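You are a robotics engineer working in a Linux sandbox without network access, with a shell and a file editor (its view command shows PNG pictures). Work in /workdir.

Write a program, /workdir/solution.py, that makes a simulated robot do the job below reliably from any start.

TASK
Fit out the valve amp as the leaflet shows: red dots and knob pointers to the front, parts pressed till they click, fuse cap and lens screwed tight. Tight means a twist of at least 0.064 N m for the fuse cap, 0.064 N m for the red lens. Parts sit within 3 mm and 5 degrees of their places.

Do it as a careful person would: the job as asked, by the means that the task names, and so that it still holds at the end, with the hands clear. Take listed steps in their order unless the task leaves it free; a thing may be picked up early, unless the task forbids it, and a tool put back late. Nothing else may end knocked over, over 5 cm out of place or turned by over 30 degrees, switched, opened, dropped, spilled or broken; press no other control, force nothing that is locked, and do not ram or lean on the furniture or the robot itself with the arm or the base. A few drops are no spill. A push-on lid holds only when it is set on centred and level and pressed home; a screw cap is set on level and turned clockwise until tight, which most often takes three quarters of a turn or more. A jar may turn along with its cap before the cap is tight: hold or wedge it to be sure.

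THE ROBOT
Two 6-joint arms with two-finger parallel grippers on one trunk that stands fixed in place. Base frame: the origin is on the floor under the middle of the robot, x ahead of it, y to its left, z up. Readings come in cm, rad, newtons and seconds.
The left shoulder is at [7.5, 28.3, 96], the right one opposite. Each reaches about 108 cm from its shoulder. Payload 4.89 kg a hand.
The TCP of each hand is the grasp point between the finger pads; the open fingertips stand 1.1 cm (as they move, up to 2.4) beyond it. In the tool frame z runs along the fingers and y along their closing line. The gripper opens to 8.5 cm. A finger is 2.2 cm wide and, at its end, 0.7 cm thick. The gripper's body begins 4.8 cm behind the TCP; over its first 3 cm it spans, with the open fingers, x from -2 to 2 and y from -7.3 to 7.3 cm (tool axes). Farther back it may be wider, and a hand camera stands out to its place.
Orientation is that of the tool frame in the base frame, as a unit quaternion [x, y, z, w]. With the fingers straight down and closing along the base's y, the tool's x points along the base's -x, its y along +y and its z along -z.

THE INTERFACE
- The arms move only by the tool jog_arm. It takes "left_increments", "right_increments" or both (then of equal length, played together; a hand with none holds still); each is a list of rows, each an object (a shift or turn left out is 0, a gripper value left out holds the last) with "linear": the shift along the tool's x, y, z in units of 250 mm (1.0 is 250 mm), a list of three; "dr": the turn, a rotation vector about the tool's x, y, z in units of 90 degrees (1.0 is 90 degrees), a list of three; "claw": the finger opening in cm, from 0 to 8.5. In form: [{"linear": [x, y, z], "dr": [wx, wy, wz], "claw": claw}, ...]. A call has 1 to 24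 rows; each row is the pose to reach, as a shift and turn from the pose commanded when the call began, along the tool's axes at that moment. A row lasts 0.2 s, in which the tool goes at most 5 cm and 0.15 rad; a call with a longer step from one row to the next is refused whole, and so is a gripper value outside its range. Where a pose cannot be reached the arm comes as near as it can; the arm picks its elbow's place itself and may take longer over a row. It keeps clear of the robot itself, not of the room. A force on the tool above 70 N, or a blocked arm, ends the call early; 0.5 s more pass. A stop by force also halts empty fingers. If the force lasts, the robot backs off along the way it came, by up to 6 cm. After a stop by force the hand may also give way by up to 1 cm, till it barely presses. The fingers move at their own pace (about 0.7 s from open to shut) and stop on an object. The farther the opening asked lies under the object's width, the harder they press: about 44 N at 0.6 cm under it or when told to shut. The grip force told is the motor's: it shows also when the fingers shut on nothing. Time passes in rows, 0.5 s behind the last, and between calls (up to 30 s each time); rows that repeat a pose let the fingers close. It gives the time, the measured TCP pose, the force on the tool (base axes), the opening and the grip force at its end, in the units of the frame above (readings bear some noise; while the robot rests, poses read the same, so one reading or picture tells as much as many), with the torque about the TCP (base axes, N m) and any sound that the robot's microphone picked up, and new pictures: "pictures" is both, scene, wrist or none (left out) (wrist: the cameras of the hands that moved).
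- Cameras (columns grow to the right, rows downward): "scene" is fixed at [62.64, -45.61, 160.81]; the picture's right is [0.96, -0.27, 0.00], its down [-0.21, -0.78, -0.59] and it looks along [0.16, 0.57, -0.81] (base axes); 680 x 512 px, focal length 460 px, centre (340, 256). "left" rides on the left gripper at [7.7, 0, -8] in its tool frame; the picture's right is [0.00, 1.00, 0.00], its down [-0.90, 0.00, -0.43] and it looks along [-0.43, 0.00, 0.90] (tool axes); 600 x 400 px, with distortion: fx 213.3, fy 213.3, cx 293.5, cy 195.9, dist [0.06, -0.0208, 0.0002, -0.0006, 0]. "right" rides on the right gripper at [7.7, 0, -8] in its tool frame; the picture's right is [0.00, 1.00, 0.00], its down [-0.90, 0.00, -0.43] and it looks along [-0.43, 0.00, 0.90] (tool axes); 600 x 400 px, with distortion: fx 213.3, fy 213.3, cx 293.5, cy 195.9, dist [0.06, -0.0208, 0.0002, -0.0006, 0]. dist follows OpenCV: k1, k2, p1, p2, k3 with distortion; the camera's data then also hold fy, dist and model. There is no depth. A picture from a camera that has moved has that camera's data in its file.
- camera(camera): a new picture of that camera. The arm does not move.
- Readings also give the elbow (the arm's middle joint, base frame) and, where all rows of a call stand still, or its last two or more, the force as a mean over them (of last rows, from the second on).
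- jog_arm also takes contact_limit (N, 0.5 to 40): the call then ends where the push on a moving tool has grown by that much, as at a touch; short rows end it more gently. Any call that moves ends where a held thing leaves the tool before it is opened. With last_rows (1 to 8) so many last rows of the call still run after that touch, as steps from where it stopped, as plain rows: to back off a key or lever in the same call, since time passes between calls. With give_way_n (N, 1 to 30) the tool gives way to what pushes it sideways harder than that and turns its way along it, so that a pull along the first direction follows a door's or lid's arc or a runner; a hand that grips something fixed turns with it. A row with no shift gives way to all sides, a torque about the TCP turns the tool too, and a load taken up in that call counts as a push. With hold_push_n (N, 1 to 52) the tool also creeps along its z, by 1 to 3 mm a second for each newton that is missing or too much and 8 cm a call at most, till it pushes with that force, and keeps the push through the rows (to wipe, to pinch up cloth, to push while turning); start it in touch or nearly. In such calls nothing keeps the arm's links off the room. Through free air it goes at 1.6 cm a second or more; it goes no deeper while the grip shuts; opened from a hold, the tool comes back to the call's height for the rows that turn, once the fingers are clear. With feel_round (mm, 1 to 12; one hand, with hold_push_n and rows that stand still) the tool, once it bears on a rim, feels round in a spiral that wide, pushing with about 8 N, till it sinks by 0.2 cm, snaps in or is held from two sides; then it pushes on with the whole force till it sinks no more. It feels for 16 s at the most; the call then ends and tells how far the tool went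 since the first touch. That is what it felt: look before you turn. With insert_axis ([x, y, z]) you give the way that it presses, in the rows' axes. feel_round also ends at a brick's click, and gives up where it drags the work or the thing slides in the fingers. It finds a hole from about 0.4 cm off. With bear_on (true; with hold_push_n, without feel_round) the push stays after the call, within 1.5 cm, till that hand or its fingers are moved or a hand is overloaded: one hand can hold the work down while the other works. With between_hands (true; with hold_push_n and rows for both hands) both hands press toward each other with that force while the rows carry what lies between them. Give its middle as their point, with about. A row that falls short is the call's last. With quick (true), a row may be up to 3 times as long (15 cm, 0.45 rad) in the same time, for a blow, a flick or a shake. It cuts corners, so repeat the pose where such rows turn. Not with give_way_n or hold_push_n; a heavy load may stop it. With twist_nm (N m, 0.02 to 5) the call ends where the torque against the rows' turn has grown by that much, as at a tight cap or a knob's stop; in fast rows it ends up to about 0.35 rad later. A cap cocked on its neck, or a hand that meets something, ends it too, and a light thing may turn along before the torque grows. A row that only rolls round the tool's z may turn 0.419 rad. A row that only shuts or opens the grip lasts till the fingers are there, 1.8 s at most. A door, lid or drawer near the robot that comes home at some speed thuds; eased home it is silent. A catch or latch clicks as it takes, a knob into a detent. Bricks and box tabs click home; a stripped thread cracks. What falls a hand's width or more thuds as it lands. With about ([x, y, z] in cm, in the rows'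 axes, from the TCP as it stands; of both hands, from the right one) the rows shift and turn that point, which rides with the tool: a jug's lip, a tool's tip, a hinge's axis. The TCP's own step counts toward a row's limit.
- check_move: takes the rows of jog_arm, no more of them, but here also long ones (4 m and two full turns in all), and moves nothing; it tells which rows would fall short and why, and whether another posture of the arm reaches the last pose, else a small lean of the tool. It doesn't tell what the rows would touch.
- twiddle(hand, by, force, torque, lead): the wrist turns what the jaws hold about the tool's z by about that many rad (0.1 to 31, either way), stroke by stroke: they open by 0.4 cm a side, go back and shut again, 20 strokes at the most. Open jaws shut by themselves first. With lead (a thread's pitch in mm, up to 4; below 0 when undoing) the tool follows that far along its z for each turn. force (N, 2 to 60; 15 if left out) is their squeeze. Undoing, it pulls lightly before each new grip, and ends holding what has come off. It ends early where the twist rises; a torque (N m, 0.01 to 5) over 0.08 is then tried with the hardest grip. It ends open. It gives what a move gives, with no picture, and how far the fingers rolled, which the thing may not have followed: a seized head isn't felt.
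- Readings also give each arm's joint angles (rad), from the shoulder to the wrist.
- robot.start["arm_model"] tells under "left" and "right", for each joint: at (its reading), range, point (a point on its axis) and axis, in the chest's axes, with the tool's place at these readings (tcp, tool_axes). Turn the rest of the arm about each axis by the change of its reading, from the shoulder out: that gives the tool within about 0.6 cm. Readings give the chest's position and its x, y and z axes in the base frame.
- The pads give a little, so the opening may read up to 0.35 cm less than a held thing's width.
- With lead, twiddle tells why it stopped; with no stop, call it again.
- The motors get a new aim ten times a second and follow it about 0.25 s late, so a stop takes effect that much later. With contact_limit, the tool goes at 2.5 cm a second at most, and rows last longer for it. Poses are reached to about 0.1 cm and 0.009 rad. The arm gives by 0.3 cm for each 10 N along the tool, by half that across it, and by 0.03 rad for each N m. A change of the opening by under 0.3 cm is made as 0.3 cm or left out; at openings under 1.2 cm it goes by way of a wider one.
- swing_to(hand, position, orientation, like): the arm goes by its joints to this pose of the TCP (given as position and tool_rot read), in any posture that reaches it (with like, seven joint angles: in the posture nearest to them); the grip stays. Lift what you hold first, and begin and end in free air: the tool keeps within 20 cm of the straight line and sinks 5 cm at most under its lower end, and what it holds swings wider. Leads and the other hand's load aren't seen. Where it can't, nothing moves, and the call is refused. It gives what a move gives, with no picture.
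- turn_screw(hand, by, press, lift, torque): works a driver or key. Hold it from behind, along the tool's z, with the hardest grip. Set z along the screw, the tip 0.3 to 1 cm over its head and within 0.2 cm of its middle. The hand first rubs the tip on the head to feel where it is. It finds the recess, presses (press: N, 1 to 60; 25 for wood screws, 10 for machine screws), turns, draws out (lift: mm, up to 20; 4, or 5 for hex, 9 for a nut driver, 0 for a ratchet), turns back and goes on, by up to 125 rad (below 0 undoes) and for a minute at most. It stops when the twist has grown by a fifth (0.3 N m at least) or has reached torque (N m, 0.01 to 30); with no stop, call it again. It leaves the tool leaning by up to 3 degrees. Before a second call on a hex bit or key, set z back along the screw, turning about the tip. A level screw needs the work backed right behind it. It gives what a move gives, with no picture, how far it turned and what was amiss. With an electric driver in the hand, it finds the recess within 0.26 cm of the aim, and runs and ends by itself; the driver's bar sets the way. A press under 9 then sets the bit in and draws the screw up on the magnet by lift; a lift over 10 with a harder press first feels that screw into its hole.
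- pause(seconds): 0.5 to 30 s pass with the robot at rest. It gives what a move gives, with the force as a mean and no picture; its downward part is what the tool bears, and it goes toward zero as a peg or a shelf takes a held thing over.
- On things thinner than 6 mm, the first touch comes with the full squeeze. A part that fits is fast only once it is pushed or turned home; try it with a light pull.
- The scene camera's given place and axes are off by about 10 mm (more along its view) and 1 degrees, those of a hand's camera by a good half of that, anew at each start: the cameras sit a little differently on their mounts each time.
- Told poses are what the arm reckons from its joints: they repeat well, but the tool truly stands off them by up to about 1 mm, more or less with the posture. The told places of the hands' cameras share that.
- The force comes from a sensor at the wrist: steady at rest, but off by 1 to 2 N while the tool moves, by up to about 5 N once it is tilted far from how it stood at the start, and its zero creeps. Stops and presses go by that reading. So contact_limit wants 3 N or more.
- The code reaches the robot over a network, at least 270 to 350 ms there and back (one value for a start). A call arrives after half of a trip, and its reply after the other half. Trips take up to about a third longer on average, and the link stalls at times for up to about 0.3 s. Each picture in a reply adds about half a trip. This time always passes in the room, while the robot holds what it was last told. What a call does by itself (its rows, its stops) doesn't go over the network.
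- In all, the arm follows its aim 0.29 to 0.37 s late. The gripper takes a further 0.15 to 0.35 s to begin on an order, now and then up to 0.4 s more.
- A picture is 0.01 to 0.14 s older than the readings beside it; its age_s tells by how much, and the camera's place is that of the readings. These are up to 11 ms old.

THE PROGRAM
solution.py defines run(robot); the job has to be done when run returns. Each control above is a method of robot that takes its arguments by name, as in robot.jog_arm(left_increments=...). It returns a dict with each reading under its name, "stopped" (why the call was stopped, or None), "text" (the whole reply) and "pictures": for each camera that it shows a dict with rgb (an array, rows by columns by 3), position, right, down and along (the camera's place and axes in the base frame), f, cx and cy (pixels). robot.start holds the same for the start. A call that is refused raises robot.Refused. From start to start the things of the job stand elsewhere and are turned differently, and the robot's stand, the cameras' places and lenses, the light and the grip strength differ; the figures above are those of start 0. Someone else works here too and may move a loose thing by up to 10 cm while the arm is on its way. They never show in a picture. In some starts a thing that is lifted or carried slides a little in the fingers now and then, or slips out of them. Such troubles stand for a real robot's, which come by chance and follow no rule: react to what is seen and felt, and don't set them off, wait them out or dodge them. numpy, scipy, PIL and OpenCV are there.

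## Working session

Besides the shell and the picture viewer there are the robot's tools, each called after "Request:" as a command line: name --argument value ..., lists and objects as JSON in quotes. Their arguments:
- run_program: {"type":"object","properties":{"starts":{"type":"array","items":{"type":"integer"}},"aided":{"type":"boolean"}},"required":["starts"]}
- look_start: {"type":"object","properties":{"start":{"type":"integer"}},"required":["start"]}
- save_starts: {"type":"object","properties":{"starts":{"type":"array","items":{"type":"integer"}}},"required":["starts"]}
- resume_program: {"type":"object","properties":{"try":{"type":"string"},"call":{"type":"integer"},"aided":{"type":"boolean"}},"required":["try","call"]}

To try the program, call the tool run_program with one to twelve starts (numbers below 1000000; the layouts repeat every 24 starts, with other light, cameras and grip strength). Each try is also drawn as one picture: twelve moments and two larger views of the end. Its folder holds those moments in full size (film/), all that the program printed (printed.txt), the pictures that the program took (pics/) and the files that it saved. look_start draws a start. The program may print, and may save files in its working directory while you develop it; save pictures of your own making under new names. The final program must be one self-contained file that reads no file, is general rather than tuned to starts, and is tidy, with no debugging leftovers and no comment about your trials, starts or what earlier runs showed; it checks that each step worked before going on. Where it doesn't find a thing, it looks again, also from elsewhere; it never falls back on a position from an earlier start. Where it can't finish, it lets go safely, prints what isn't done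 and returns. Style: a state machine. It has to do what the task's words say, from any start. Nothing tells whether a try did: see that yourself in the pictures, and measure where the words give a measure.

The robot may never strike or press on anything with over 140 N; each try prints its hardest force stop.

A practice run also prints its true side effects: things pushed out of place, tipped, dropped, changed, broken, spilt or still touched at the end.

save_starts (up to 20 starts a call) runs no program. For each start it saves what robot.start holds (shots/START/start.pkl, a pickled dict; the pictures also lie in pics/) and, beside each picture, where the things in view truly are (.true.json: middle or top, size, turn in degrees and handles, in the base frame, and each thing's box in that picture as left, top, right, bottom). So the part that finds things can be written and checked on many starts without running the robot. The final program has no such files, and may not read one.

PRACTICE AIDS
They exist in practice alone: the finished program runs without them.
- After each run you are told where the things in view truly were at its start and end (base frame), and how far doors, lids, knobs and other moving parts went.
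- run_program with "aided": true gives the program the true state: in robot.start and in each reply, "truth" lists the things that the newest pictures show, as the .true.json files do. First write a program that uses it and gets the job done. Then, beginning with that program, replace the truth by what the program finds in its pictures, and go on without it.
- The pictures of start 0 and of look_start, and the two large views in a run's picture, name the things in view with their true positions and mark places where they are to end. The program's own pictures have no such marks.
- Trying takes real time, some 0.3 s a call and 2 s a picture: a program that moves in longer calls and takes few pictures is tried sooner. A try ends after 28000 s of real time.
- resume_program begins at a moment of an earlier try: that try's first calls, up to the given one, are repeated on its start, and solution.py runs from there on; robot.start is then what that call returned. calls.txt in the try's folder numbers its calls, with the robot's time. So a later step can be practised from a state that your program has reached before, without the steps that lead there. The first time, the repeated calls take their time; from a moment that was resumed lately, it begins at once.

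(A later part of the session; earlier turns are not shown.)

```bash
cd /workdir && cat src/b_models.py
```

```text
# ---------------------------------------------------------------- the amp and its tray

PLATE_HEIGHT = 79.7
TABLE, TRAY, FOAM = -5.7, -5.2, -4.0
RED_DOTS = np.array([(-4.18, y, 0.03) for y in (12.2, 6.6, 1.0, -5.8, -12.2)] + [(3.62, y, 0.03) for y in (11.6, 5.8, 0)])
PLATE, FRONT_STRIP = box((-10, 10), (-16, 16), (TRAY, 0)), box((-10, -4.8), (-16, 16), (TRAY, 0))
TRANSFORMER = box((2.9, 9.5), (-14.6, -6.9), (0, 6.4))
BIG_FOAM, SMALL_FOAM = box((-2.7, 9.5), (19.5, 37.5), (TRAY, FOAM)), box((-10.3, -5.7), (20.5, 36.5), (TRAY, -4.3))
FUSE_BLOCK = box((-9.75, -7.25), (-22.25, -19.75), (TRAY, -3.9))
AMP_SOLIDS = [
    PLATE, TRANSFORMER, BIG_FOAM, SMALL_FOAM, FUSE_BLOCK,
    *[cylinder(5.8, y, 1.5, (0, 1.0)) for y in (11.6, 5.8, 0)],
    *[cylinder(-2, y, 1.5, (0, 1.0)) for y in (-5.8, -12.2)],
    *[cylinder(-2, y, 1.25, (0, 1.55)) for y in (12.2, 6.6, 1.0)],
    *[cylinder(-7.6, y, 0.3, (0, 1.4)) for y in (12.5, 7.5, 2.5, -2.5)],
    cylinder(-7.6, -7.6, 0.5, (0, 0.9)), cylinder(-7.6, -13, 0.95, (0, 1.2)), cylinder(-7.6, -13, 0.58, (0, 1.85)),
]
TRAY_SOLIDS = [
    box((-30, 60), (-80, 80), (TABLE - 6, TABLE)), box((-12.6, 12.6), (-39.5, 39.5), (TABLE, TRAY)),
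    *[box((12.2 * s, 12.7 * s), (-39.5, 39.5), (TABLE, -4.4)) for s in (-1, 1)],
    *[box((-12.6, 12.6), (39.1 * s, 39.6 * s), (TABLE, -4.4)) for s in (-1, 1)],
    *[box((8.4 * s, 10.8 * s), (14.4 * t, 16.8 * t), (TRAY, -4.0)) for s in (-1, 1) for t in (-1, 1)],
]
WALL = box((-200, 200), (59, 99), (-100, 100))
CLUTTER_ZONE = box((-25, 25), (-50, 56), (TABLE, 5.5))
FALLEN_CAGE_ZONE = box((-25, 25), (-50, 56), (TABLE, 12))
LEAFLET_ZONE = box((0, 10), (-26, 28), (0, 31)).moved(shift(13, 0, TABLE) @ turn("y", 30))


# ---------------------------------------------------------------- the parts

class Look:
    """Samples of how a round part looks, in a frame on its axis whose x points at the camera.

    A sample is a point, a vector and two normals; it shows if either normal faces the camera. For
    an edge the vector is its stretch of that edge, for a patch of colour its normal times its area.
    A dome's samples are offsets from its middle, in a frame that is tipped up towards the camera."""

    def __init__(self):
        self.rows, self.glossy = [], False

    def add(self, points, vector, normal, other, paint, dome=np.nan):
        for row in zip(*np.broadcast_arrays(points, vector, normal, other)):
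            self.rows.append((np.array(row), paint, dome, self.glossy))
        return self

    def wall(self, z, radius, paint=None, weight=1):
        """A cylinder's or cone's wall from z[0] to z[1]; `weight` is that of its two edges."""
        count = int(np.clip(round((z[1] - z[0]) / 0.7), 1, 6))
        share = (np.arange(count) + 0.5) / count
        low, high = np.broadcast_to(radius, 2)
        heights, radii, step = z[0] + share * (z[1] - z[0]), low + share * (high - low), (z[1] - z[0]) / count
        for side in (-1, 1) if weight else ():
            stretch = weight * np.array([0, side * (high - low) / count, step])
            self.add(vectors(0, side * radii, heights), stretch, UP, -UP, "edge")
        for out in outward([-42, 0, 42]) if paint else ():
            self.add(radii[:, None] * out + heights[:, None] * UP, 0.8 * out * step * low, out, out, paint)
        return self

    def stops(self, z, radius):
        """Where the wall's edges would run on past its ends, if they belonged to something longer."""
        step = min(0.25 * (z[1] - z[0]), 1.0)
        beyond = step * np.array([0.9, 1.9])
        heights, across = grid(np.r_[z[0] - beyond, z[1] + beyond], (-radius, radius))
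        return self.add(vectors(0, across, heights), step * UP, UP, -UP, "no edge")

    def ring(self, z, radius, face=0, front=True, weight=1):
        """A circular edge; its far half shows only across an end face, whose normal is `face` along z."""
        count = 12 if radius > 1 else 8
        out = outward((np.arange(count) + 0.5) * 360 / count)
        out = out if face else out[out[:, 0] > 0]
        return self.add(radius * out + z * UP, np.cross(UP, out) * weight * radius * 6.28 / count,
                        out if front else face * UP, face * UP if face else out, "edge")

    def end(self, z, radius, face, paint, area=None):
        """A patch of colour on an end face, sampled at this radius."""
        return self.add(radius * outward([45, 135, 225, 315]) + z * UP, face * UP * (area or 2 * radius ** 2),
                        face * UP, face * UP, paint)

    def dome(self, z, radius, paint):
        x, y, _ = outward(np.arange(-75, 76, 30)).T
        self.add(radius * vectors(0, y, x), 0.52 * radius * vectors(0, x, -y), [1, 0, 0], [1, 0, 0], "edge", z)
        inside = 0.45 * radius * vectors(0, [-1, 0, 1], [0.3, 1, 0.3])
        return self.add(inside, [0.5 * radius ** 2, 0, 0], [1, 0, 0], [1, 0, 0], paint, z)

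    def block(self, half, middle):
        """The twelve edges of a box."""
        axes = np.eye(3)
        for i, first, second in product(range(3), (-1, 1), (-1, 1)):
            one, two = first * axes[(i + 1) % 3], second * axes[(i + 2) % 3]
            count = int(np.clip(half[i], 0, 6))
            for share in (np.arange(count) + 0.5) / max(count, 1) * 2 - 1:
                self.add([middle + half * (one + two + share * axes[i])], 2 * half * axes[i] / count, one, two, "edge")
        return self

    def patch(self, points, normal, area, paint):
        return self.add(points, area * np.asarray(normal), normal, normal, paint)

    def gloss(self, z, radius):
        """The streak of light along a lying part's bare metal wall, midway between the camera and the zenith."""
        self.glossy = True
        return self.patch(vectors(radius, 0, np.linspace(*z, 5)), [1, 0, 0], 3, "shine")

    def smooth(self, z, radius):
        """A wall that has no edges across it."""
        degrees, heights = grid((-35, 0, 35), np.linspace(*z, 7))
        out = outward(degrees)
        return self.add(radius * out + heights[:, None] * UP, 0.6 * np.cross(UP, out), out, out, "no edge")

    @cached_property
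    def table(self):
        samples, paints, domes, glossy = zip(*self.rows)
        return np.array(samples, np.float32), np.array(paints), np.array(domes, np.float32), np.array(glossy)


def outward(degrees):
    return vectors(np.cos(np.radians(degrees)), np.sin(np.radians(degrees)), 0)


@dataclass(eq=False)
class Kind:
    """A kind of part. It may be gripped between the heights in `body`. `mark` holds radii and heights
    on its dot or pointer, `bore` the height and radius of a dark hole that tells its ends apart. It has
    found the way into its seat once it is less than `lead_in` over it. `gain` makes up for faint glass.
    In the fingers, its mark's direction may be misjudged by up to `haze` degrees."""
    name: str
    height: float
    radius: float
    body: tuple
    look: Look
    seats: list
    mark: list = None
    holes: list = ()
    bore: tuple = None
    half_length: float = None
    lead_in: float = 0.55
    gain: float = 1.0
    haze: float = 0.0

    @property
    def width(self):
        return 2 * self.radius

    @property
    def flat_topped(self):
        return self.body[1] == self.height

    @cached_property
    def solid(self):
        if self.half_length:
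            return box((-self.half_length, self.half_length), (-self.radius, self.radius), (0, self.height))
        return cylinder(0, 0, self.radius, (0, self.height))

    @cached_property
    def balls(self):
        if self.half_length:
            x, y, z = grid(np.linspace(-8.3, 8.3, 9), (-2.4, 2.4), np.linspace(0.2, 9.8, 4))
            return np.r_[vectors(x, y, z, 0.2), vectors([-9.1, 9.1], 0, 0.55, 0.55)]
        small = min(0.45, self.radius)
        rims = [(*(self.radius - small) * out[:2], z, small) for out in outward(np.arange(0, 360, 60))
                for z in (self.body[0] + small, self.height - small)]
        core = min(self.radius, self.height / 2)
        return np.array(rims + [(0, 0, small, small)]
                        + [(0, 0, z, core) for z in np.linspace(core, self.height - core, int(self.height / 1.5) + 1)])

    def samples(self, poses, eye, stride=1):
        """Points, vectors, visibility and paints of its look at these poses, seen from `eye`."""
        table, paints, domes, glossy = (column[::stride] for column in self.look.table)
        frames = poses if self.half_length else aimed(origin(poses), axis_of(poses, "z"), eye - origin(poses))
        frames = frames.astype(np.float32)
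        seen_from = place(inverse(frames), eye[None]).astype(np.float32)
        local = np.repeat(table[None], len(poses), 0)
        round_ = ~np.isnan(domes)
        if round_.any():
            middle = np.float32(domes[round_][0] * UP)
            tip = turn("y", angle(seen_from[:, 0] - middle, UP) - 90)[:, None, :3, :3]
            local[:, round_] = local[:, round_] @ np.swapaxes(tip, -1, -2)
            local[:, round_, 0] += middle
        if glossy.any():
            to_lamp = turn("z", heading(frames[:, 2, :2]) / 2)[:, None, :3, :3]
            local[:, glossy] = local[:, glossy] @ np.swapaxes(to_lamp, -1, -2)
        way = seen_from - local[:, :, 0]
        facing = (dot(way, local[:, :, 2]) > 0) | (dot(way, local[:, :, 3]) > 0)
        facing &= ~glossy | (np.abs(frames[:, 2, 2:3]) < 0.7)
        axes = np.swapaxes(frames[:, :3, :3], -1, -2)
        return local[:, :, 0] @ axes + origin(frames)[:, None], local[:, :, 1] @ axes, facing, paints


def dot_at(radius, height):
    return [(radius, height + off) for off in (-0.12, 0, 0.12)]


def octal_valve(base, glass):
    look = Look().wall((1.05, 2.8), 1.58, base).ring(1.05, 1.58, -1).ring(2.8, 1.58)
    look.wall((3.9, 6.9), 0.9, "glass").ring(7.1, 1.0, 1)
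    for (z0, r0), (z1, r1) in zip(glass, glass[1:]):
        look.wall((z0, z1), (r0, r1))
    return look.dome(*glass[-1], "glass")


def cage_look():
    look = Look().block(np.array([8.45, 2.55, 5]), 5 * UP)
    for s in (-1, 1):
        for normal in ([1, 0, 0], [-1, 0, 0]):
            look.patch(vectors(8.4 * s, *grid((-2.1, 2.1), (0.5, 3.5, 6.5, 9.5))), normal, 2, "black")
        look.patch(vectors(np.linspace(-8, 8, 6), 2.55 * s, [[0.35], [9.65]]).reshape(-1, 3), [0, s, 0], 2, "black")
    return look


def leaflet_look():
    x, z = grid(np.linspace(-20.4, 20.4, 7), np.linspace(0.5, 29, 5))
    margin = (np.abs(x) > 20) | (z < 1)
    look = Look().block(np.array([21, 0.05, 14.85]), 14.85 * UP)
    return look.patch(vectors(x, 0, z)[margin], [0, 1, 0], 5, "paper")


LEAFLET = Kind("leaflet", 29.7, 0.3, None, leaflet_look(), [], half_length=21)
CAGE = Kind("cage", 10.0, 2.6, (7.2, 10), cage_look(), [(5.8, 5.8, 0)], half_length=8.5)
POWER_VALVE = Kind("power valve", 9.0, 1.45, (1.05, 7.9), octal_valve("base", [(2.9, 1.45), (7.55, 1.45)]),
                   [(5.8, 11.6, 0.1), (5.8, 5.8, 0.1)], dot_at(1.58, 1.85), [(7, 35, -5.0), (7, 28.5, -5.0)])
RECTIFIER = Kind("rectifier", 9.0, 1.78, (1.05, 7.9),
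                 octal_valve("brown", [(2.9, 1.4), (5.2, 1.8), (7.0, 1.3), (7.75, 1.25)]),
                 [(5.8, 0, 0.1)], dot_at(1.58, 1.85), [(7, 22, -5.0)], haze=2.2)
CAPACITOR = Kind("capacitor", 7.0, 1.6, (1.05, 7.0),
                 Look().wall((1.05, 2.8), 1.55, "black").wall((2.8, 7.0), 1.55, "can").ring(1.08, 1.55, -1)
                 .ring(2.8, 1.55).ring(6.97, 1.51, 1).end(7.0, 0.9, 1, "metal").end(1.05, 1.25, -1, "black", 1)
                 .stops((1.05, 7.0), 1.55),
                 [(-2, -5.8, 0.1), (-2, -12.2, 0.1)], dot_at(1.56, 1.85), [(0, 25, -5.0), (0, 31.8, -5.0)],
                 lead_in=0.74)
SMALL_VALVE = Kind("small valve", 5.5, 1.05, (0.75, 4.3),
                   Look().wall((0, 0.5), 0.55, weight=3).wall((0, 0.5), 0.2)
                   .patch(vectors(0.3, [-0.4, 0, 0.4], 0.3), [1, 0, 0], 0.7, "metal")
                   .wall((0.8, 4.4), 1.03).wall((4.4, 5.05), (1.03, 0.72)).wall((5.05, 5.5), (0.22, 0.05), weight=2)
                   .wall((0.9, 4.8), 0.8, "glass", weight=0).ring(0.72, 1.0, -1)
                   .ring(1.7, 0.85).ring(3.7, 0.85).ring(4.25, 0.95).ring(5.05, 0.7, 1)
                   .end(5.0, 0.4, 1, "glass").stops((0.5, 4.5), 1.05),
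                   [(-2, y, 0.15) for y in (12.2, 6.6, 1.0)], dot_at(1.05, 2.85),
                   [(-8, y, -4.9) for y in (22.5, 28.5, 34.5)], gain=1.4)
SHIELD = Kind("shield", 5.8, 1.45, (0, 5.8),
              Look().wall((0, 5.8), 1.39, "metal").ring(0, 1.39, -1).ring(5.77, 1.36, 1)
              .ring(5.77, 0.56, 1, front=False, weight=4).ring(0, 1.28, -1, front=False, weight=2.5)
              .end(5.8, 1.0, 1, "metal", 1.2).end(5.8, 0.25, 1, "dark", 5).end(0, 0.8, -1, "dark", 5)
              .stops((0, 5.8), 1.39).smooth((0.7, 5.1), 1.39).gloss((1.3, 4.5), 1.39),
              [(-2, y, 0.2) for y in (12.2, 6.6, 1.0)], bore=(5.8, 0.58), lead_in=0.95)
KNOB = Kind("knob", 1.7, 1.0, (0.3, 1.7),
            Look().wall((0.25, 1.7), (0.98, 0.9), "cream").ring(0.1, 1.18, -1).ring(1.7, 0.9, 1)
            .end(1.7, 0.55, 1, "cream").end(0, 0.8, -1, "cream", 0.8),
            [(-7.6, y, 0.25) for y in (12.5, 7.5, 2.5, -2.5)],
            [(0.45, 1.7), (0.7, 1.7), (0.94, 1.35), (0.96, 1.0), (0.98, 0.65)], haze=2.5)
FUSE = Kind("fuse", 3.2, 0.3, (0, 3.2),
            Look().wall((0, 0.65), 0.3, "metal").wall((0.65, 2.55), 0.3).wall((2.55, 3.2), 0.3, "metal")
            .ring(0, 0.3, -1).ring(0.65, 0.3).ring(2.55, 0.3).ring(3.2, 0.3, 1).end(3.2, 0.1, 1, "metal", 0.07)
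            .stops((0, 3.2), 0.3),
            [(-7.6, -13, 0)], holes=[(-8.5, -21, TRAY)], gain=1.2)
FUSE_CAP = Kind("fuse cap", 2.3, 0.94, (0, 2.3),
                Look().wall((0, 2.3), 0.93, "black").ring(0, 0.93, -1).ring(2.3, 0.93, 1)
                .ring(0, 0.6, -1, front=False).end(2.3, 0.55, 1, "black").end(0, 0.55, -1, "black")
                .stops((0, 2.3), 0.93),
                [(-7.6, -13, 1.35)], bore=(0, 0.6), lead_in=0.4)
LENS = Kind("lens", 1.55, 0.9, (0, 1.0),
            Look().wall((0, 0.9), 0.88, "metal").ring(0, 0.88, -1).ring(0.9, 0.88, 1).ring(0.95, 0.7)
            .dome(0.87, 0.68, "red").end(1.3, 0.25, 1, "red", 0.4),
            [(-7.6, -7.6, 0.3)], lead_in=0.47)

ORDER = (POWER_VALVE, RECTIFIER, CAGE, CAPACITOR, SMALL_VALVE, SHIELD, KNOB, FUSE, FUSE_CAP, LENS)
PLAINEST_FIRST = (CAGE, RECTIFIER, POWER_VALVE, CAPACITOR, KNOB, FUSE_CAP, LENS, SHIELD, SMALL_VALVE, FUSE)
SCREWED, FEATURELESS, TINY = (FUSE_CAP, LENS), (SHIELD, FUSE, FUSE_CAP), (KNOB, FUSE, FUSE_CAP, LENS)

EDGES = ("edge", "no edge")

# The means and spreads of each paint's lightness, redness and yellowness (see View.tones).
METAL = ((0.0, 0.02, 0.04), (0.4, 0.045, 0.055))
BLUE = ((-0.55, -0.47, -0.54), (0.35, 0.2, 0.13))
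PAINTS = {
    "metal": [METAL], "can": [METAL, BLUE, ((-0.4, 0.15, 0.2), (0.35, 0.1, 0.14))],
    "shine": [((0.45, 0.01, 0.02), (0.22, 0.04, 0.045))],
    "dark": [((-0.95, 0.02, 0.05), (0.4, 0.08, 0.09))],
    "black": [((-1.3, 0.02, 0.01), (0.45, 0.06, 0.06))],
    "base": [((-1.25, 0.5, -0.08), (0.3, 0.18, 0.06)), ((-1.05, 0.07, 0.11), (0.35, 0.07, 0.09))],
    "brown": [((-1.1, 0.72, 0.1), (0.3, 0.1, 0.07)), ((-0.75, 0.36, 0.3), (0.35, 0.12, 0.09))],
    "glass": [((-0.45, 0.08, 0.06), (0.35, 0.09, 0.06))],
    "cream": [((0.05, 0.05, 0.16), (0.45, 0.025, 0.035)), ((0.55, 0.02, 0.07), (0.15, 0.03, 0.05))],
    "red": [((-0.6, 1.05, 0.07), (0.35, 0.3, 0.09))],
    "paper": [((0.35, 0.04, 0.06), (0.35, 0.05, 0.06))],
}
```

```bash
cd /workdir && cat src/a_geometry.py && cat dev/plantest.py
```

```text
"""Fits out the valve amp in the leaflet's order.

The program finds the amp, calibrates the hand cameras on its red dots and then, part by part,
finds the part by fitting its shape to pictures, plans a grasp, sets the part down and takes it
anew where that is needed, and presses or screws it home. `Fitter` at the end is the state machine.

Lengths are in cm, and poses are 4x4 matrices (or stacks of them). The amp's frame has its origin
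in the middle of the top plate, x towards the back and y to the left. A part's frame has its
origin in the middle of its foot, z towards its top and x towards its red dot or pointer.
"""
from contextlib import suppress
from dataclasses import dataclass, field, replace
from functools import cached_property, lru_cache
from itertools import combinations, islice, product

import cv2
import numpy as np
from scipy.ndimage import gaussian_filter, grey_dilation
from scipy.optimize import least_squares
from scipy.spatial.transform import Rotation

RANDOM = np.random.default_rng(0)
UP = np.array([0.0, 0.0, 1.0])


# ---------------------------------------------------------------- geometry

def pose_of(rotation, position):
    rotation, position = np.asarray(rotation, float), np.asarray(position, float)
    pose = np.zeros(np.broadcast_shapes(rotation.shape[:-2], position.shape[:-1]) + (4, 4))
    pose[..., :3, :3], pose[..., :3, 3], pose[..., 3, 3] = rotation, position, 1
    return pose


def vectors(*parts):
    return np.stack(np.broadcast_arrays(*parts), -1).astype(float)


def shift(x=0.0, y=0.0, z=0.0):
    return pose_of(np.eye(3), vectors(x, y, z))


def spin(rotation_vectors):
    flat = Rotation.from_rotvec(np.reshape(rotation_vectors, (-1, 3))).as_matrix()
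    return pose_of(flat.reshape(np.shape(rotation_vectors) + (3,)), np.zeros(3))


def turn(axis, degrees):
    i, j = {"x": (1, 2), "y": (2, 0), "z": (0, 1)}[axis]
    pose = np.tile(np.eye(4), np.shape(degrees) + (1, 1))
    pose[..., i, i] = pose[..., j, j] = np.cos(np.radians(degrees))
    pose[..., j, i] = np.sin(np.radians(degrees))
    pose[..., i, j] = -pose[..., j, i]
    return pose


def inverse(pose):
    rotation = np.swapaxes(pose[..., :3, :3], -1, -2)
    return pose_of(rotation, -(rotation @ pose[..., :3, 3:])[..., 0])


def place(pose, points):
    """Points (M, 3) given in each pose's frame, in the outer frame: (..., M, 3)."""
    return np.asarray(points, float) @ np.swapaxes(pose[..., :3, :3], -1, -2) + pose[..., None, :3, 3]


def origin(pose):
    return pose[..., :3, 3]


def axis_of(pose, name):
    return pose[..., :3, "xyz".index(name)]


def length(v):
    return np.sqrt(dot(v, v))


def unit(v):
    return v / np.maximum(length(v), 1e-9)[..., None]


def dot(a, b):
    return np.einsum("...i,...i->...", a, b)


def angle(a, b):
    return np.degrees(np.arccos(np.clip(dot(unit(a), unit(b)), -1, 1)))


def heading(v):
    return np.degrees(np.arctan2(v[..., 1], v[..., 0]))


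def wrap(degrees):
    return (degrees + 180) % 360 - 180


def aimed(position, z, x):
    """The pose whose z axis is `z` and whose x axis lies as near to `x` as it can."""
    z, x = np.broadcast_arrays(unit(np.asarray(z, float)), np.asarray(x, float))
    y = unit(np.cross(z, x))
    return pose_of(np.stack([np.cross(y, z), y, z], -1), position)


def grid(*ranges):
    """All combinations of the ranges' values, as one flat array for each range."""
    return [a.ravel() for a in np.meshgrid(*[np.asarray(r, float) for r in ranges], indexing="ij")]


def in_batches(function, rows, size):
    """The function's values for all rows, worked out a few at a time to spare memory."""
    return np.concatenate([function(rows[first:first + size]) for first in range(0, max(len(rows), 1), size)])


@dataclass
class Solid:
    """A box, or a cylinder along its z if `round`."""
    pose: np.ndarray
    half: np.ndarray
    round: bool = False

    def moved(self, pose):
        return Solid(pose @ self.pose, self.half, self.round)

    def distance(self, points):
        local = np.abs((points - origin(self.pose).astype(points.dtype)) @ self.pose[:3, :3].astype(points.dtype))
        x, y, z = (local[..., i] - float(self.half[i]) for i in range(3))
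        side = np.hypot(local[..., 0], local[..., 1]) - float(self.half[0]) if self.round else _corner(x, y)
        return _corner(side, z)

    def depth(self, eye, rays):
        """How far each ray goes from the eye till it meets the solid."""
        start = ((eye - origin(self.pose)) @ self.pose[:3, :3]).astype(np.float32)
        x, y, z = (self.pose[:3, :3].T.astype(np.float32) @ rays.T) + np.float32(1e-9)
        spans = [((-h - s) / r, (h - s) / r) for h, s, r in zip(self.half.astype(np.float32), start, (x, y, z))]
        if self.round:
            a, b = x * x + y * y, x * start[0] + y * start[1]
            root = np.sqrt(np.maximum(b * b - a * (start[0] ** 2 + start[1] ** 2 - float(self.half[0]) ** 2), 0))
            spans[:2] = [((-b - root) / a, (-b + root) / a)]
        near = np.max([np.minimum(*s) for s in spans], 0)
        far = np.min([np.maximum(*s) for s in spans], 0)
        return np.where((near < far) & (near > 0), near, np.float32(np.inf))


def _corner(a, b):
    return np.hypot(np.maximum(a, 0), np.maximum(b, 0)) + np.minimum(np.maximum(a, b), 0)


def box(x, y, z):
    low, high = np.sort(np.array([x, y, z], float)).T
    return Solid(shift(*(low + high) / 2), (high - low) / 2)


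def cylinder(x, y, radius, z):
    return Solid(shift(x, y, (z[0] + z[1]) / 2), np.array([radius, radius, (z[1] - z[0]) / 2]), True)


def place_balls(pose, balls):
    """Balls (M, 4) are centres with radii."""
    centres = place(pose, balls[:, :3])
    return np.concatenate([centres, np.broadcast_to(balls[:, 3:], centres.shape[:-1] + (1,))], -1)


def clearance(balls, solids, cap=3.0):
    """For each set of balls (..., M, 4), its least distance from the solids, up to `cap`."""
    sets = balls.reshape((-1,) + balls.shape[-2:]).astype(np.float32)
    least = np.full(len(sets), cap, np.float32)
    if len(sets):
        middle = sets[..., :3].mean(0)
        spread = (length(sets[..., :3] - middle) + sets[..., 3]).max(0)
        for solid in solids:
            near = sets[:, solid.distance(middle) - spread < cap]
            if near.size:
                least = np.minimum(least, (solid.distance(near[..., :3]) - near[..., 3]).min(1))
    return least.reshape(balls.shape[:-2])


def gap_between(balls, others):
    """For each set of balls (..., M, 4), its least distance from the matching set of others."""
    a, b = balls[..., :3], others[..., :3]
    squares = dot(a, a)[..., :, None] + dot(b, b)[..., None, :] - 2 * a @ np.swapaxes(b, -1, -2)
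    return (np.sqrt(np.maximum(squares, 0)) - balls[..., :, None, 3] - others[..., None, :, 3]).min((-1, -2))


# ---------------------------------------------------------------- the robot's shape

SIDE = {"left": 1, "right": -1}
OTHER = {"left": "right", "right": "left"}
UPPER_ARM, FOREARM, WRIST_ACROSS, WRIST_AHEAD, TOOL_LENGTH = 42.5, 39.2, 13.4, 10.0, 24.2
NEAREST, REACH = 22.0, UPPER_ARM + FOREARM
CAMERA_IN_TOOL = np.array([7.7, 0.0, -8.0])
POINTING_DOWN = np.diag([1.0, -1.0, -1.0, 1.0])
WIDE_OPEN = 8.5


def shoulder(hand):
    return np.array([6.0, 42.0 * SIDE[hand], 96.0])


def posture_for(hand, tool):
    """The arm's posture at tool poses, and how far (in cm or the like) it is from its limits.

    A posture is: the heading of the arm's plane, the wrist's distance and height in that plane,
    and the wrist's pitch, swing and roll."""
    side, along, across = SIDE[hand], axis_of(tool, "z"), axis_of(tool, "x")
    wrist = origin(tool) - TOOL_LENGTH * along - shoulder(hand)
    radius = np.maximum(length(wrist[..., :2]), WRIST_ACROSS + 1)
    plane = np.arctan2(wrist[..., 1], wrist[..., 0]) + side * np.arcsin(WRIST_ACROSS / radius)
    out, normal = vectors(np.cos(plane), np.sin(plane), 0), vectors(-np.sin(plane), np.cos(plane), 0)
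    link = unit(np.cross(along, normal))
    pitch = np.arctan2(-link[..., 2], dot(link, out))
    swing = np.arccos(np.clip(-side * dot(along, normal), -1, 1))
    roll = np.arctan2(dot(np.cross(link, across), along), -dot(link, across))
    wrist = wrist - WRIST_AHEAD * link
    posture = vectors(plane, dot(wrist, out), wrist[..., 2], pitch, swing, roll)
    slack = np.min([REACH - length(posture[..., 1:3]), posture[..., 1] - NEAREST, 30 * (3.02 - np.abs(roll)),
                    30 * (np.sin(swing) - 0.35), 30 * (1.2 - pitch), 30 * (pitch + 1.7)], 0)
    return posture, slack


def arm_at(hand, posture):
    """The tool's poses at these postures, and balls that cover the arm's links."""
    side = SIDE[hand]
    plane, far, high, pitch, swing, roll = (posture[..., i, None] for i in range(6))
    out = np.cos(plane) * [1, 0, 0] + np.sin(plane) * [0, 1, 0]
    normal = np.cross(UP, out)
    link = np.cos(pitch) * out - np.sin(pitch) * UP
    along = -side * np.cos(swing) * normal + np.sin(swing) * np.cross(normal, link)
    first = shoulder(hand) + far * out + high * UP
    second = first - side * WRIST_ACROSS * normal
    third = second + WRIST_AHEAD * link
    tool = aimed(third + TOOL_LENGTH * along, along, -np.cos(roll) * link + np.sin(roll) * np.cross(along, link))
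    span = np.hypot(far, high)
    rise = np.arctan2(high, far) + np.arccos(np.clip(
        (span ** 2 + UPPER_ARM ** 2 - FOREARM ** 2) / (2 * span * UPPER_ARM), -1, 1))
    elbow = shoulder(hand) + UPPER_ARM * (np.cos(rise) * out + np.sin(rise) * UP)
    balls = [(elbow + t * (first - elbow), 5.5) for t in np.linspace(0, 1, 7)]
    balls += [(shoulder(hand) + t * (elbow - shoulder(hand)) - side * 13.8 * normal, 7) for t in (0.4, 0.6, 0.8, 1)]
    balls += [((first + second) / 2, 4.5), (second, 5.8), (third, 5.8)]
    return tool, np.stack([np.concatenate([c, np.full_like(plane, r)], -1) for c, r in balls], -2)


def fingertip(gap):
    """How far the fingertips stand beyond the TCP at this opening."""
    return 2.4 + 5.7 * (np.sqrt(1 - ((gap / 2 - 0.586) / 5.7) ** 2) - 0.9947)


@lru_cache(None)
def gripper_balls(gap):
    """Balls that cover the gripper and its camera, in the tool's frame."""
    y, z = gap / 2, fingertip(gap)
    finger = [(x, y + 0.35, z - 0.35, 0.35) for x in (-0.75, 0, 0.75)]
    finger += [(x, y + out, z - back, 0.1) for x in (-1, 1) for out, back in ((0.1, 0.1), (0.6, 0.1), (1.25, 0.9))]
    finger += [(x, y + 0.68, z - back, 0.68) for x in (-0.5, 0.5) for back in (1.2, 2.1, 3, 3.9)]
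    finger += [(x, y + out, z - 5.1, 0.75) for x in (-0.65, 0.65) for out in (0.95, 1.8, 2.6)]
    for t in (0.3, 0.6, 0.9):
        finger += [(x, (1 - t) * (y + 0.95) + t * 1.3, (1 - t) * (z - 5.1) - t * 8.3, 0.8) for x in (-1.2, 1.2)]
        finger += [(0, (1 - t) * (y + 2.6) + t * 6, (1 - t) * (z - 5.1) - t * (8.5 - 0.26 * gap), 1.1)]
    body = [(0, y, -6.8, 2) for y in (-1, 1)] + [(0, y, -9, 2.7) for y in (-2, 2)]
    body += [(0, 0, -z, 4.1) for z in (12.8, 16, 19.5)] + [(-3.8, y, -10.3, 2.1) for y in (-0.7, 0.7)]
    body += [(8.2, 0, -9.3, 2), (5.5, 0, -11, 1.2)]
    return np.array(finger + [(x, -y, z, r) for x, y, z, r in finger] + body)


def gripper_solids(gap):
    """What a hand's camera sees of its own gripper, in the tool's frame."""
    y, z = gap / 2, fingertip(gap)
    solids = [box((-2.1, 2.1), (-3, 3), (-10, -4.7))]
    for s in (-1, 1):
        solids += [box((-1.2, 1.2), (s * (y - 0.05), s * (y + 1.45)), (z - 4.4, z + 0.1)),
                   box((-1.5, 1.5), (s * y, s * (y + 3.4)), (z - 5.7, z - 4.2)),
                   box((-2.05, 2.05), (s * 0.6 * y, s * 7.3), (-8.5, z - 4.6))]
    return solids
exec(open('dev/ds.py').read())
from multiprocessing import Pool
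class FakeRig(Rig):
    def __init__(s,b,tools):
        class R: start={}
        Rig.__init__(s,R,b)
        for h in SIDE: s.setp(h,tools[h]); s.readings[h+'_finger_gap']=8.5
    def setp(s,h,T): s.readings[h+'_tool_rot']=Rotation.from_matrix(T[:3,:3]).as_quat(); s.readings[h+'_position']=origin(T)
    def fly(s,h,g,c=None):
        try: s.route(h,g,c)
        except Setback: s.bad.append(s.tag+h[0])
        s.setp(h,g)
def job(f):
    b,V=scene(f); b.unseen=None; T=truths(V); out=[]; pl=Planner(b); t0=time.time()
    m0=__import__('resource').getrusage(0).ru_maxrss//1024
    rig=FakeRig(b,V[-1].d['tools']); rig.bad=[]; rig.tag='0'
    for p in b.loose:
        if p.kind.mark and p.stance!=LYING:
            t=[t for t in T if np.allclose(t['centre'],p.true)][0]; p.pose=p.pose@turn('z',t['yaw']-90-heading(axis_of(p.pose,'x'))); p.marked=True
    for kind in ORDER:
        for s in kind.seats:
            seat=b.seat(kind,s); C=[p for p in b.loose if p.kind is kind]
            p=max(C,key=lambda p:np.isfinite(pl.strains(p,p)).mean()); txt=kind.name[:3]+' '
            for k in range(4):
                P=pl.plan(p,seat)
                if np.isinf(P.cost): P=pl.rescue(p); txt+='RESCUE'
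                if np.isinf(P.cost): txt+='FAIL'; break
                txt+='%s%d'%(P.hand[0],round(angle(axis_of(P.grasp,'z'),-UP)))+('(%.0f)'%P.cost if P.cost>6 and k==0 else '')
                h=P.hand; rig.bad=[]; tool=p.pose@P.grasp; rig.tag='!pick'; rig.readings[h+'_finger_gap']=P.width+1.4
                rig.travel(h,tool@shift(z=-BACK_OFF),P.width+1.4); rise=b.rise(p,p); b.loose.remove(p); rig.readings[h+'_finger_gap']=P.width
                rig.held[h]=replace(p,pose=inverse(P.grasp)); rig.setp(h,shift(z=rise)@tool); rig.tag='!carry'
                rig.travel(h,shift(z=b.rise(P.target))@P.target.pose@P.grasp); rig.held[h]=None; rig.setp(h,P.target.pose@P.grasp@shift(z=-BACK_OFF)); txt+=''.join(rig.bad)
                b.loose.append(p)
                if P.target.spot is None: break
                txt+='>%s%.0f,%.0f>'%('ULIH'[int(P.target.stance)],*P.target.spot[:2])
                b.loose.remove(p); p=P.target; p.marked=bool(kind.mark) and p.stance!=LYING; b.loose.append(p)
            b.loose.remove(p); b.fitted.append(Part(kind,inverse(b.amp)@seat.pose))
            if '>' in txt or 'FAIL' in txt or '(' in txt or '!' in txt or not txt.endswith(('l0','r0')): out.append(txt)
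    return f[-18:-11]+' %.0fs %dMB>%dMB '%(time.time()-t0,m0,__import__('resource').getrusage(0).ru_maxrss//1024)+' | '.join(out)
with Pool(2) as p:
    for r in p.imap(job,[SETS[int(i)] for i in sys.argv[1:]]): print(r,flush=True)
```

```bash
cd /workdir && cat dev/hooks.py && cat dev/x_tiny.py && cat dev/brief.sh && ls runs | tail -30
```

```text
# ======== dev hooks
import resource,pickle,time,traceback,builtins
LOG=open('log.txt','w'); CUR={}; SHOTS=[]; np.set_printoptions(precision=2,suppress=True,linewidth=200)
def log(*a): builtins.print('%4.0f'%CUR['f'].rig.readings['time'] if CUR else '',*a,file=LOG,flush=True)
def print(*a):
    log('##',*a)
    CUR['np']=CUR.get('np',0)+('fitted' not in str(a))
    if 'fitted' not in str(a) and CUR['np']<7: builtins.print('%.0f'%CUR['f'].rig.readings['time'],str(a[0])[:90])
NAMES={'power valve':'black power valve','rectifier':'brown rectifier valve','capacitor':'can capacitor','small valve':'small valve','shield':'valve shield','knob':'cream knob','fuse':'mains fuse','fuse cap':'fuse cap','lens':'red lens','cage':'valve guard'}
def terr(p):
    T=[t for t in CUR.get('truth') or [] if t['name']==NAMES[p.kind.name]]
    if not T: return ''
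    t=min(T,key=lambda t:length(p.middle-t['centre'])); s='ERR%s tilt%s'%(p.middle-t['centre'],t['tilt'])
    return s+(' yaw%.1f'%wrap(heading(axis_of(p.pose,'x'))-t['yaw']+90) if p.kind.mark and t['tilt']<20 else '')
def desc(p): return '%s %s m%.2f %s'%(p.kind.name,p.spot.round(1) if p.spot is not None else 'seat',p.merit,terr(p))
def patch(cls,name,after):
    f=getattr(cls,name)
    def g(self,*a,**k):
        r=f(self,*a,**k); after(self,r,*a,**k); return r
    g.__name__=name; setattr(cls,name,g)
def _call(rig,r,control,**k):
    if r.get('truth'): CUR['truth']=r['truth']
    h=k.get('camera') or ('left' if 'left_increments' in k else 'right')
    if control=='camera':
        pic=dict(r['pictures'][h]); pic['rgb']=cv2.imencode('.jpg',pic['rgb'],[1,93])[1]; f=CUR['f']
        SHOTS.append(dict(name=h,picture=pic,truth=r.get('truth'),tools={x:rig.tool(x) for x in SIDE},gaps={x:rig.gap(x) for x in SIDE},time=rig.readings['time'],state=CUR.get('state'),amp=f.bench.amp,
            held=rig.held.get(h) and (rig.held[h].kind.name,rig.held[h].pose),part=f.part and (f.part.kind.name,f.part.pose,f.part.spot),
            loose=[(p.kind.name,p.pose,p.spot) for p in f.bench.loose],fitted=[(p.kind.name,p.pose) for p in f.bench.fitted]))
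    elif r['stopped'] or r.get('heard') not in (None,'snap') or 'hold_push_n' in k:
        f=CUR['f']; o={x:y for x,y in k.items() if 'incr' not in x and x!='insert_axis'}
        log('   call',*o.values(),'F',rig.force(h),'M%.3f'%r[h+'_moment'][2],'gap',r[h+'_finger_gap'],'over%.2f'%f.height_over_target() if rig.held[h] else '',r.get('heard') or '',str(r['stopped']).split(': ')[-1][:28],*[l[-22:] for l in r['text'].split('\n') if 'first touch' in l])
patch(Rig,'call',_call)
patch(Fitter,'examine',lambda f,r,h,p:log('  exam',h[0],len(r),desc(p)))
patch(Fitter,'read_mark',lambda f,r,h,p,v:log('  mark',len(v),terr(p)))
_fm=find_mark
def find_mark(*a):
    r=_fm(*a); CUR['mark']=r; return r
patch(Fitter,'follow_mark',lambda f,r,v:log('  held mark',np.array(CUR.get('mark',0)),terr(f.held)))
patch(Fitter,'follow_slip',lambda f,r,v:(f.plan.target.spot is None and f.held.kind.mark) or log('  held',terr(f.held)))
patch(Fitter,'felt_at',lambda f,r,h:log('  FELT',h,terr(f.held)))
patch(Rig,'twist',lambda g,r,h:CUR.setdefault('tw',[]).append('%.3f'%r))
patch(Fitter,'tighten',lambda f,r:log('  tighten',*CUR.pop('tw'),r.__name__,'turned%.0f'%f.strokes.turned,terr(f.held)))
patch(Fitter,'start_thread',lambda f,r:log('  rolls',f.strokes.first,f.strokes.last))
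patch(Strokes,'follow',lambda s,r,a,T,F:log('   stroke %.0f'%s.turned,F,(origin(T)-origin(s.centre)).round(2)))
patch(Fitter,'take_stock',lambda f,r:log('  stock',*['%s%.0f'%(p.kind.name[:3],100*p.merit) for p in f.bench.loose],*[desc(p) for p in f.bench.loose if p.stance not in (IN_HOLE,UPRIGHT)][:0]))
patch(Fitter,'survey',lambda f,r:log('  amp',origin(f.bench.amp),heading(axis_of(f.bench.amp,'x')).round(2),f.planner.hands,bool(f.bench.leaflet)))
def _plan(f,r):
    if r==f.pick: P=f.plan; log('  plan %.1f'%P.cost,P.hand,'tilt%.0f lean%.0f'%(angle(axis_of(P.grasp,'z'),-UP),angle(axis_of(f.part.pose@P.grasp,'z'),-UP)),'tip%.1f'%place(P.grasp,[(0,0,fingertip(P.width))])[0,2],'w',P.width,'->',P.target.spot)
patch(Fitter,'inspect',_plan)
patch(Rig,'nudge',lambda g,r,h,w:CUR.setdefault('n',[]).append('%.0f@%.2f'%(g.force(h)[2] if abs(w[2])>.09 else length(g.force(h)[:2]),CUR['f'].height_over_target() if g.held[h] else g.tool(h)[2,3])))
patch(Rig,'press',lambda g,r,h,*a:log('   press',*CUR.pop('n',[]),'click' if g.clicked else ''))
patch(Rig,'is_hemmed_in',lambda g,r,h,*a:log('   hemmed',*CUR.pop('n',[]),r))
for n in 'find_amp survey look_around take_stock choose inspect pick lift carry line_up enter set_down press_home press_on_top screw release recover'.split():
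    def mk(n,f):
        def g(self): CUR['state']=n; return f(self)
        g.__name__=n; return g
    setattr(Fitter,n,mk(n,getattr(Fitter,n)))
def run(robot):
    f=CUR['f']=Fitter(robot); globals().get('setup',lambda f:0)(f)
    try: f.run()
    except Exception: builtins.print(traceback.format_exc()[-700:]); log(traceback.format_exc())
    builtins.print('END notes',CUR.get('np',0),'fitted',len(f.bench.fitted),'t',f.rig.readings['time'],'cpu%.0f'%time.process_time(),'MB',resource.getrusage(0).ru_maxrss//1024)
    pickle.dump(dict(data=SHOTS,amp=f.bench.amp,errors={h:c.error for h,c in f.rig.cameras.items()},greys={h:c.grey for h,c in f.rig.cameras.items()},leaflet=f.bench.leaflet and (f.bench.leaflet.pose,f.bench.leaflet.half)),open('shots.pkl','wb'))
def setup(f):
    CUR['rng']=rng=np.random.default_rng(int(abs(f.start_views[0].told).sum()*1000))
    big=(POWER_VALVE,RECTIFIER,SMALL_VALVE)[rng.integers(3)]
    f.jobs=[(big,big.seats[0]),(KNOB,KNOB.seats[3]),(FUSE,FUSE.seats[0]),(FUSE_CAP,FUSE_CAP.seats[0]),(LENS,LENS.seats[0])]
_carry=Fitter.carry
def carry(self):
    rig,h,rng=self.rig,self.hand,CUR['rng']; k=self.held.kind
    if CUR.get('dropped')==len(self.jobs) or k is KNOB: return _carry(self)
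    CUR['dropped']=len(self.jobs); rig.park(OTHER[h]); rig.parked.discard(h)
    if k in TINY:
        S=self.bench.stands(k,LYING); T=np.array([shift(*S[rng.integers(len(S))].middle+[0,0,rng.uniform(4,7)])@turn('z',rng.uniform(0,360))@turn('y',rng.uniform(30,55))@POINTING_DOWN for _ in range(200)])
        T=T[np.isfinite(self.planner.strain(h,2,T,2,self.bench.obstacles(),.8))]; rig.travel(h,T[0])
    else:
        path=rig.route(h,self.above_target()); rig.follow(h,path[:int(rng.uniform(24,42))],2.6)
    p=self.held; log('DROP',k.name,place(inverse(self.bench.amp),[p.middle])[0],'tilt%.0f'%angle(axis_of(p.pose,'z'),UP))
    rig.grip(h,self.plan.width+.9); rig.grip(h,max(self.plan.width-.8,0))
    raise Setback('dropped')
Fitter.carry=carry
_plan0=Planner.plan
def plan(self,part,seat):
    if part.kind is KNOB and not CUR.get('inv'):
        CUR['tries']=CUR.get('tries',0)+1; src=self.strains(part,part)
        for st in (INVERTED,LYING) if CUR['tries']<4 else ():
            P=min([self.move(part,src,s,self.strains(s,part)+RANDOM.uniform(0,3)) for s in self.bench.stands(KNOB,st,part)],key=lambda p:p.cost)
            if np.isfinite(P.cost): CUR['inv']=st==INVERTED; log('FORCE',st); return P
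    return _plan0(self,part,seat)
Planner.plan=plan
_give_up=Fitter.give_up
def give_up(self):
    CUR['skips']=CUR.get('skips',0)+1; kind=self.jobs[0][0]; log('SKIP',kind.name); builtins.print('SKIP',kind.name)
    if CUR['skips']>2 or not self.hand or self.rig.held[self.hand]: return _give_up(self)
    b=self.bench; self.jobs.pop(0); p=self.part if self.part in b.loose and not b.missing(kind) else None
    if p: b.loose.remove(p)
    b.fitted.append(Part(kind,inverse(b.amp)@p.pose if p else shift(z=-60))); b.unseen=None
    self.setbacks=self.moves=self.searches=self.planner.boldness=0
    return self.choose
Fitter.give_up=give_up
def print(*a): log('##',*a)
#!/bin/sh
# brief.sh run from to
awk -v a=${2:-0} -v b=${3:-99999} '$1>=a && $1<=b' /workdir/runs/$1/log.txt | grep -v "stroke\|tighten\|stock\|  amp \|rolls\| mark \|  held \|call 0.06" | sed 's/the force on the tool change//; s/  */ /g; s/ERR/E/; s/\[ /[/g' | cut -c1-${W:-105}
023_start10
023_start11
023_start13
023_start15
023_start18
023_start19
023_start20
023_start4
023_start8
023_start9
024_start20
024_start9
025_start24
025_start25
025_start27
025_start28
025_start31
025_start34
025_start39
025_start40
025_start41
025_start43
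028_start26
028_start29
028_start31
028_start32
028_start33
028_start35
028_start38
028_start64
```

```bash
cd /workdir && cat dev/ds.py | head -80; ls dev; ls shots | tr '\n' ' '; head -c 600 shots/31/pics/000_scene.true.json; head -20 runs/028_start31/log.txt | cut -c1-200
```

```text
import glob,pickle,sys,time,re
for f in sorted(glob.glob('/workdir/src/[a-g]*.py')): exec(compile(open(f).read(),f,'exec'))
def load(path):
    D=pickle.load(open(path,'rb')); cams={h:Camera(e) for h,e in D['errors'].items()}; V=[]
    for d in D['data']:
        v=View(d['picture'],cams[d['name']],[s.moved(d['tools'][h]) for h in SIDE for s in gripper_solids(d['gaps'][h])]); v.d=d; V.append(v)
    return D['amp'],V
def sheet(ims,cols,out='v/a.png'):
    H=max(i.shape[0] for i in ims);W=max(i.shape[1] for i in ims)
    ims=[np.pad(i,((0,H-i.shape[0]),(0,W-i.shape[1]),(0,0))) for i in ims]
    while len(ims)%cols: ims.append(np.zeros_like(ims[0]))
    cv2.imwrite(out,np.vstack([np.hstack(ims[i:i+cols]) for i in range(0,len(ims),cols)])[:,:,::-1])
SETS=[f'/workdir/runs/012_start{s}/survey.pkl' for s in (25,7,8,10,12,13,14,40,41,18,20,22)]
def oldview(n,R='runs/005_start0/'):
    d=pickle.load(open(R+n+'.pkl','rb')); c=pickle.load(open('dev/cal0.pkl','rb'))[0]['L' if d['hand']=='left' else 'R']
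    v=View(d,Camera(c)); v.d=d; return v
def rect(v,T,w,z0,z1,res=.025,r=0):
    a=axis_of(T,'z'); F=aimed(origin(T),a,v.eye-origin(T))
    U,Z=np.meshgrid(np.arange(-w,w,res),np.arange(z1,z0,-res))
    X=np.sqrt(np.maximum(r*r-U*U,0))
    return sample(v.rgb,v.project(place(F,vectors(X,U,Z).reshape(-1,3)).reshape(U.shape+(3,))),cv2.INTER_CUBIC)
def ticks(im,w,z0,z1,res=.025):
    im=np.ascontiguousarray((255*(im/255.)**.7).astype(np.uint8))
    for z in np.arange(np.ceil(z0),z1,.5):
        r=int(round((z1-z)/res)); im[r:r+1,:6]=(255,255,0); im[r:r+1,::10]=(255,255,0)
        if z%1==0: cv2.putText(im,str(int(z)),(7,r+4),0,.35,(255,255,0))
    for a in np.arange(-2,2.1,.5):
        c=int(round((a+w)/res)); 
        if 0<=c<im.shape[1]: im[::10,c]=(0,255,255)
    return im
KINDS={'black power valve':POWER_VALVE,'brown rectifier valve':RECTIFIER,'can capacitor':CAPACITOR,'small valve':SMALL_VALVE,'valve shield':SHIELD,'cream knob':KNOB,'mains fuse':FUSE,'fuse cap':FUSE_CAP,'red lens':LENS}
def statics(amp): return [s.moved(amp) for s in AMP_SOLIDS+TRAY_SOLIDS]
def loadg(f):
    amp,V=load(f)
    for h in SIDE:
        W=[v for v in V[:19] if v.d['name']==h]; W[0].camera.grey=tray_grey(W,amp,statics(amp))
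    return amp,V
def truths(V):
    T={}
    for v in V:
        for t in v.d['truth'] or []: T.setdefault((t['name'],tuple(t['centre'])),t)
    return list(T.values())
def draw(im,v,kind,pose,col=(0,255,0),M=None):
    p,s,f,pa=kind.samples(pose[None],v.eye); e=(pa=='edge')&f[0]
    a=v.project(p[0,e]-.3*s[0,e]); b=v.project(p[0,e]+.3*s[0,e])
    if M is not None: a=a@M[:,:2].T+M[:,2]; b=b@M[:,:2].T+M[:,2]
    for x,y in zip(a,b): cv2.line(im,tuple((x*8).astype(int)),tuple((y*8).astype(int)),col,1,cv2.LINE_AA,3)
def zoom(v,p,r,n=190,parts=(),text=''):
    c=v.project(np.array([p],float))[0]; k=213*r/length(p-v.eye); z=n/2/k
    M=np.array([[-z,0,n/2+z*c[0]],[0,-z,n/2+z*c[1]]]); im=cv2.warpAffine(v.rgb,M,(n,n),flags=cv2.INTER_CUBIC)
    for q in parts: draw(im,v,q.kind,q.pose,M=M)
    cv2.putText(im,text,(2,12),0,.42,(255,255,0)); return im
KINDS['cage']=KINDS['valve guard']=CAGE
def scene(f):
    amp,V=loadg(f); l,o=pickle.load(open('/workdir/dev/gt.pkl','rb'))[f]; b=Bench(); b.amp=amp; b.leaflet=Solid(*l)
    b.loose=[Part(KINDS[n],P,spot_of(KINDS[n],inverse(amp)@P,t),m) for n,P,m,t,c in o if m>.25]
    for p,x in zip(b.loose,[x for x in o if x[2]>.25]): p.true=x[4]
    return b,V

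def spot_of(kind,P,t):
    c=place(P,[kind.height/2*UP])[0]; st=LYING if t>20 else IN_HOLE if any(length(c[:2]-h[:2])<.6 for h in np.reshape(kind.holes,(-1,3))) else UPRIGHT
    s=np.array([c[0],c[1],heading(axis_of(P,'z' if t>20 else 'x')),st,0,0]); Q=resting(kind,[s])[0]
    s[4]=c[2]-place(Q,[kind.height/2*UP])[0,2]; s[5]=angle(axis_of(P,'z'),UP)-angle(axis_of(Q,'z'),UP); return s
KN={k.name:k for k in ORDER}; TN={v:k for k,v in KINDS.items()}
def loadrun(d):
    D=pickle.load(open(f'/workdir/runs/{d}/shots.pkl','rb')); cams={h:Camera(e,D['greys'][h]) for h,e in D['errors'].items()}; V=[]
    for x in D['data']:
        p=dict(x['picture']); p['rgb']=cv2.imdecode(p['rgb'],1)
        v=View(p,cams[x['name']],[s.moved(x['tools'][h]) for h in SIDE for s in gripper_solids(x['gaps'][h])],x['tools'].get(x['name'])); v.d=x; V.append(v)
    S=[v for v in V if v.d['name']!='scene'][:16]
    for h in SIDE:
        W=[v for v in S if v.d['name']==h]
        if W: cams[h].grey=tray_grey(W,D['amp'],statics(D['amp']))
    return D,V
def heldof(v):
    n,P=v.d['held']; return Part(KN[n],v.d['tools'][v.d['name']]@P)
def tnear(v,p):
    T=[t for t in v.d['truth'] or [] if t['name']==TN[p.kind]]
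    return min(T,key=lambda t:length(p.middle-t['centre'])) if T else None
def benchof(D,v):
amps.py
ba0.py
brief.sh
cal0.pkl
deadends.py
det.py
drops.py
ds.py
e1.py
e2.py
e3.py
e4.py
e5.py
e6.py
flat.py
groups.pkl
groups.py
gt.pkl
gt.py
heldm.py
hooks.py
learn.py
lib0.py
m1.py
markeval.py
marks.pkl
marks.py
mock.py
mont.py
paint.py
plantest.py
recal.py
routes.py
shields.py
shields2.py
showdet.py
slipeval.py
slips.pkl
slips.py
slips2.py
slips3.py
src_023
stock.py
sub.py
sv.py
svd.py
sveval.py
svset.pkl
svset.py
svt.py
t1.py
x_drop.py
x_screw.py
x_survey.py
x_tiny.py
x_truthheld.py
x_tw.py
x_undo.py
yaws.py
0 1 10 11 12 13 14 15 16 17 18 19 2 20 21 22 23 24 25 26 27 28 29 3 30 31 32 33 34 35 36 37 38 39 4 40 41 42 43 44 45 46 47 48 49 5 50 51 52 53 54 55 56 57 58 59 6 62 64 66 7 79 8 9 {"time_s": 0.0, "things": [{"name": "mains fuse", "centre": [68.0, -17.5, 76.1], "size": [0.6, 0.6, 3.2], "yaw": -90.0, "tilt": 0, "foot_top_z": [74.5, 77.7]}, {"name": "black power valve", "centre": [83.5, 38.5, 79.2], "size": [3.2, 3.2, 9.0], "yaw": -65.0, "tilt": 0, "foot_top_z": [74.7, 83.7], "box": [282, 158, 298, 193]}, {"name": "black power valve", "centre": [83.5, 32.0, 79.2], "size": [3.2, 3.2, 9.0], "yaw": -120.0, "tilt": 0, "foot_top_z": [74.7, 83.7], "box": [307, 170, 322, 205]}, {"name": "brown rectifier valve", "centre": [83.5, 25.5, 79.2], "size": [3.6, 3.6, 9.0], "yaw": -75.0,   78   amp [76.52  3.51 79.71] -0.07 ['right'] True
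 111   exam r 2 lens [ -3.4 -30.6   0.    0.    0.    0. ] m0.39 
 111   stock cag50 rec42 pow44 pow41 cap48 cap41 kno54 kno54 kno50 kno48 fus53 len39 shi48 shi48 shi40 sma40 sma39 sma40 fus30
 122   exam r 2 small valve [ -8.1  28.4 180.    3.    0.    0. ] m0.34 ERR[-0.05 -0.03  0.07] tilt0 yaw24.9
 126   mark 3 ERR[-0.05 -0.03  0.07] tilt0 yaw-3.3
 126   plan 23.1 right tilt45 lean45 tip3.1 w 2.1 -> [  1.5  25.  180.    1.    0.    0. ]
 151 DROP small valve [ 1.52 25.    0.69] tilt90
 155 ## carry: dropped
 157 ## the small valve is no longer where it was
 211   exam r 6 small valve [  2.1  25.2 540.7   1.   -0.2  -5.9] m0.31 ERR[ 0.1 -0.  -0.1] tilt91
 211   stock cag50 rec42 pow44 pow41 cap48 cap41 kno54 kno54 kno50 kno48 fus53 len39 shi48 shi48 shi40 sma40 sma40 fus30 sma31
 223   exam r 2 small valve [ -7.9  34.5 180.    3.   -0.    0. ] m0.34 ERR[0.12 0.03 0.06] tilt0 yaw-20.1
 223   mark 2 ERR[0.12 0.03 0.06] tilt0 yaw-1.2
 223   plan 6.4 right tilt30 lean30 tip2.1 w 2.1 -> None
 245   held mark [1.18 0.52] ERR[ 0.07 -0.06 -0.01] tilt0 yaw0.8
 253    call 4.5 F [-0.2 -1.5  2.1] M0.160 gap 1.99 over0.02  the force on the tool change
 255   held mark [1.16 0.49] ERR[ 0.07  0.   -0.06] tilt0 yaw1.2
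 258   held mark [0.21 0.52] ERR[ 0.17 -0.01 -0.05] tilt0 yaw1.4
 270    press 7@0.01 13@0.01 18@-0.00 23@-0.08 1@-0.09 click
 274 ## small valve fitted
```

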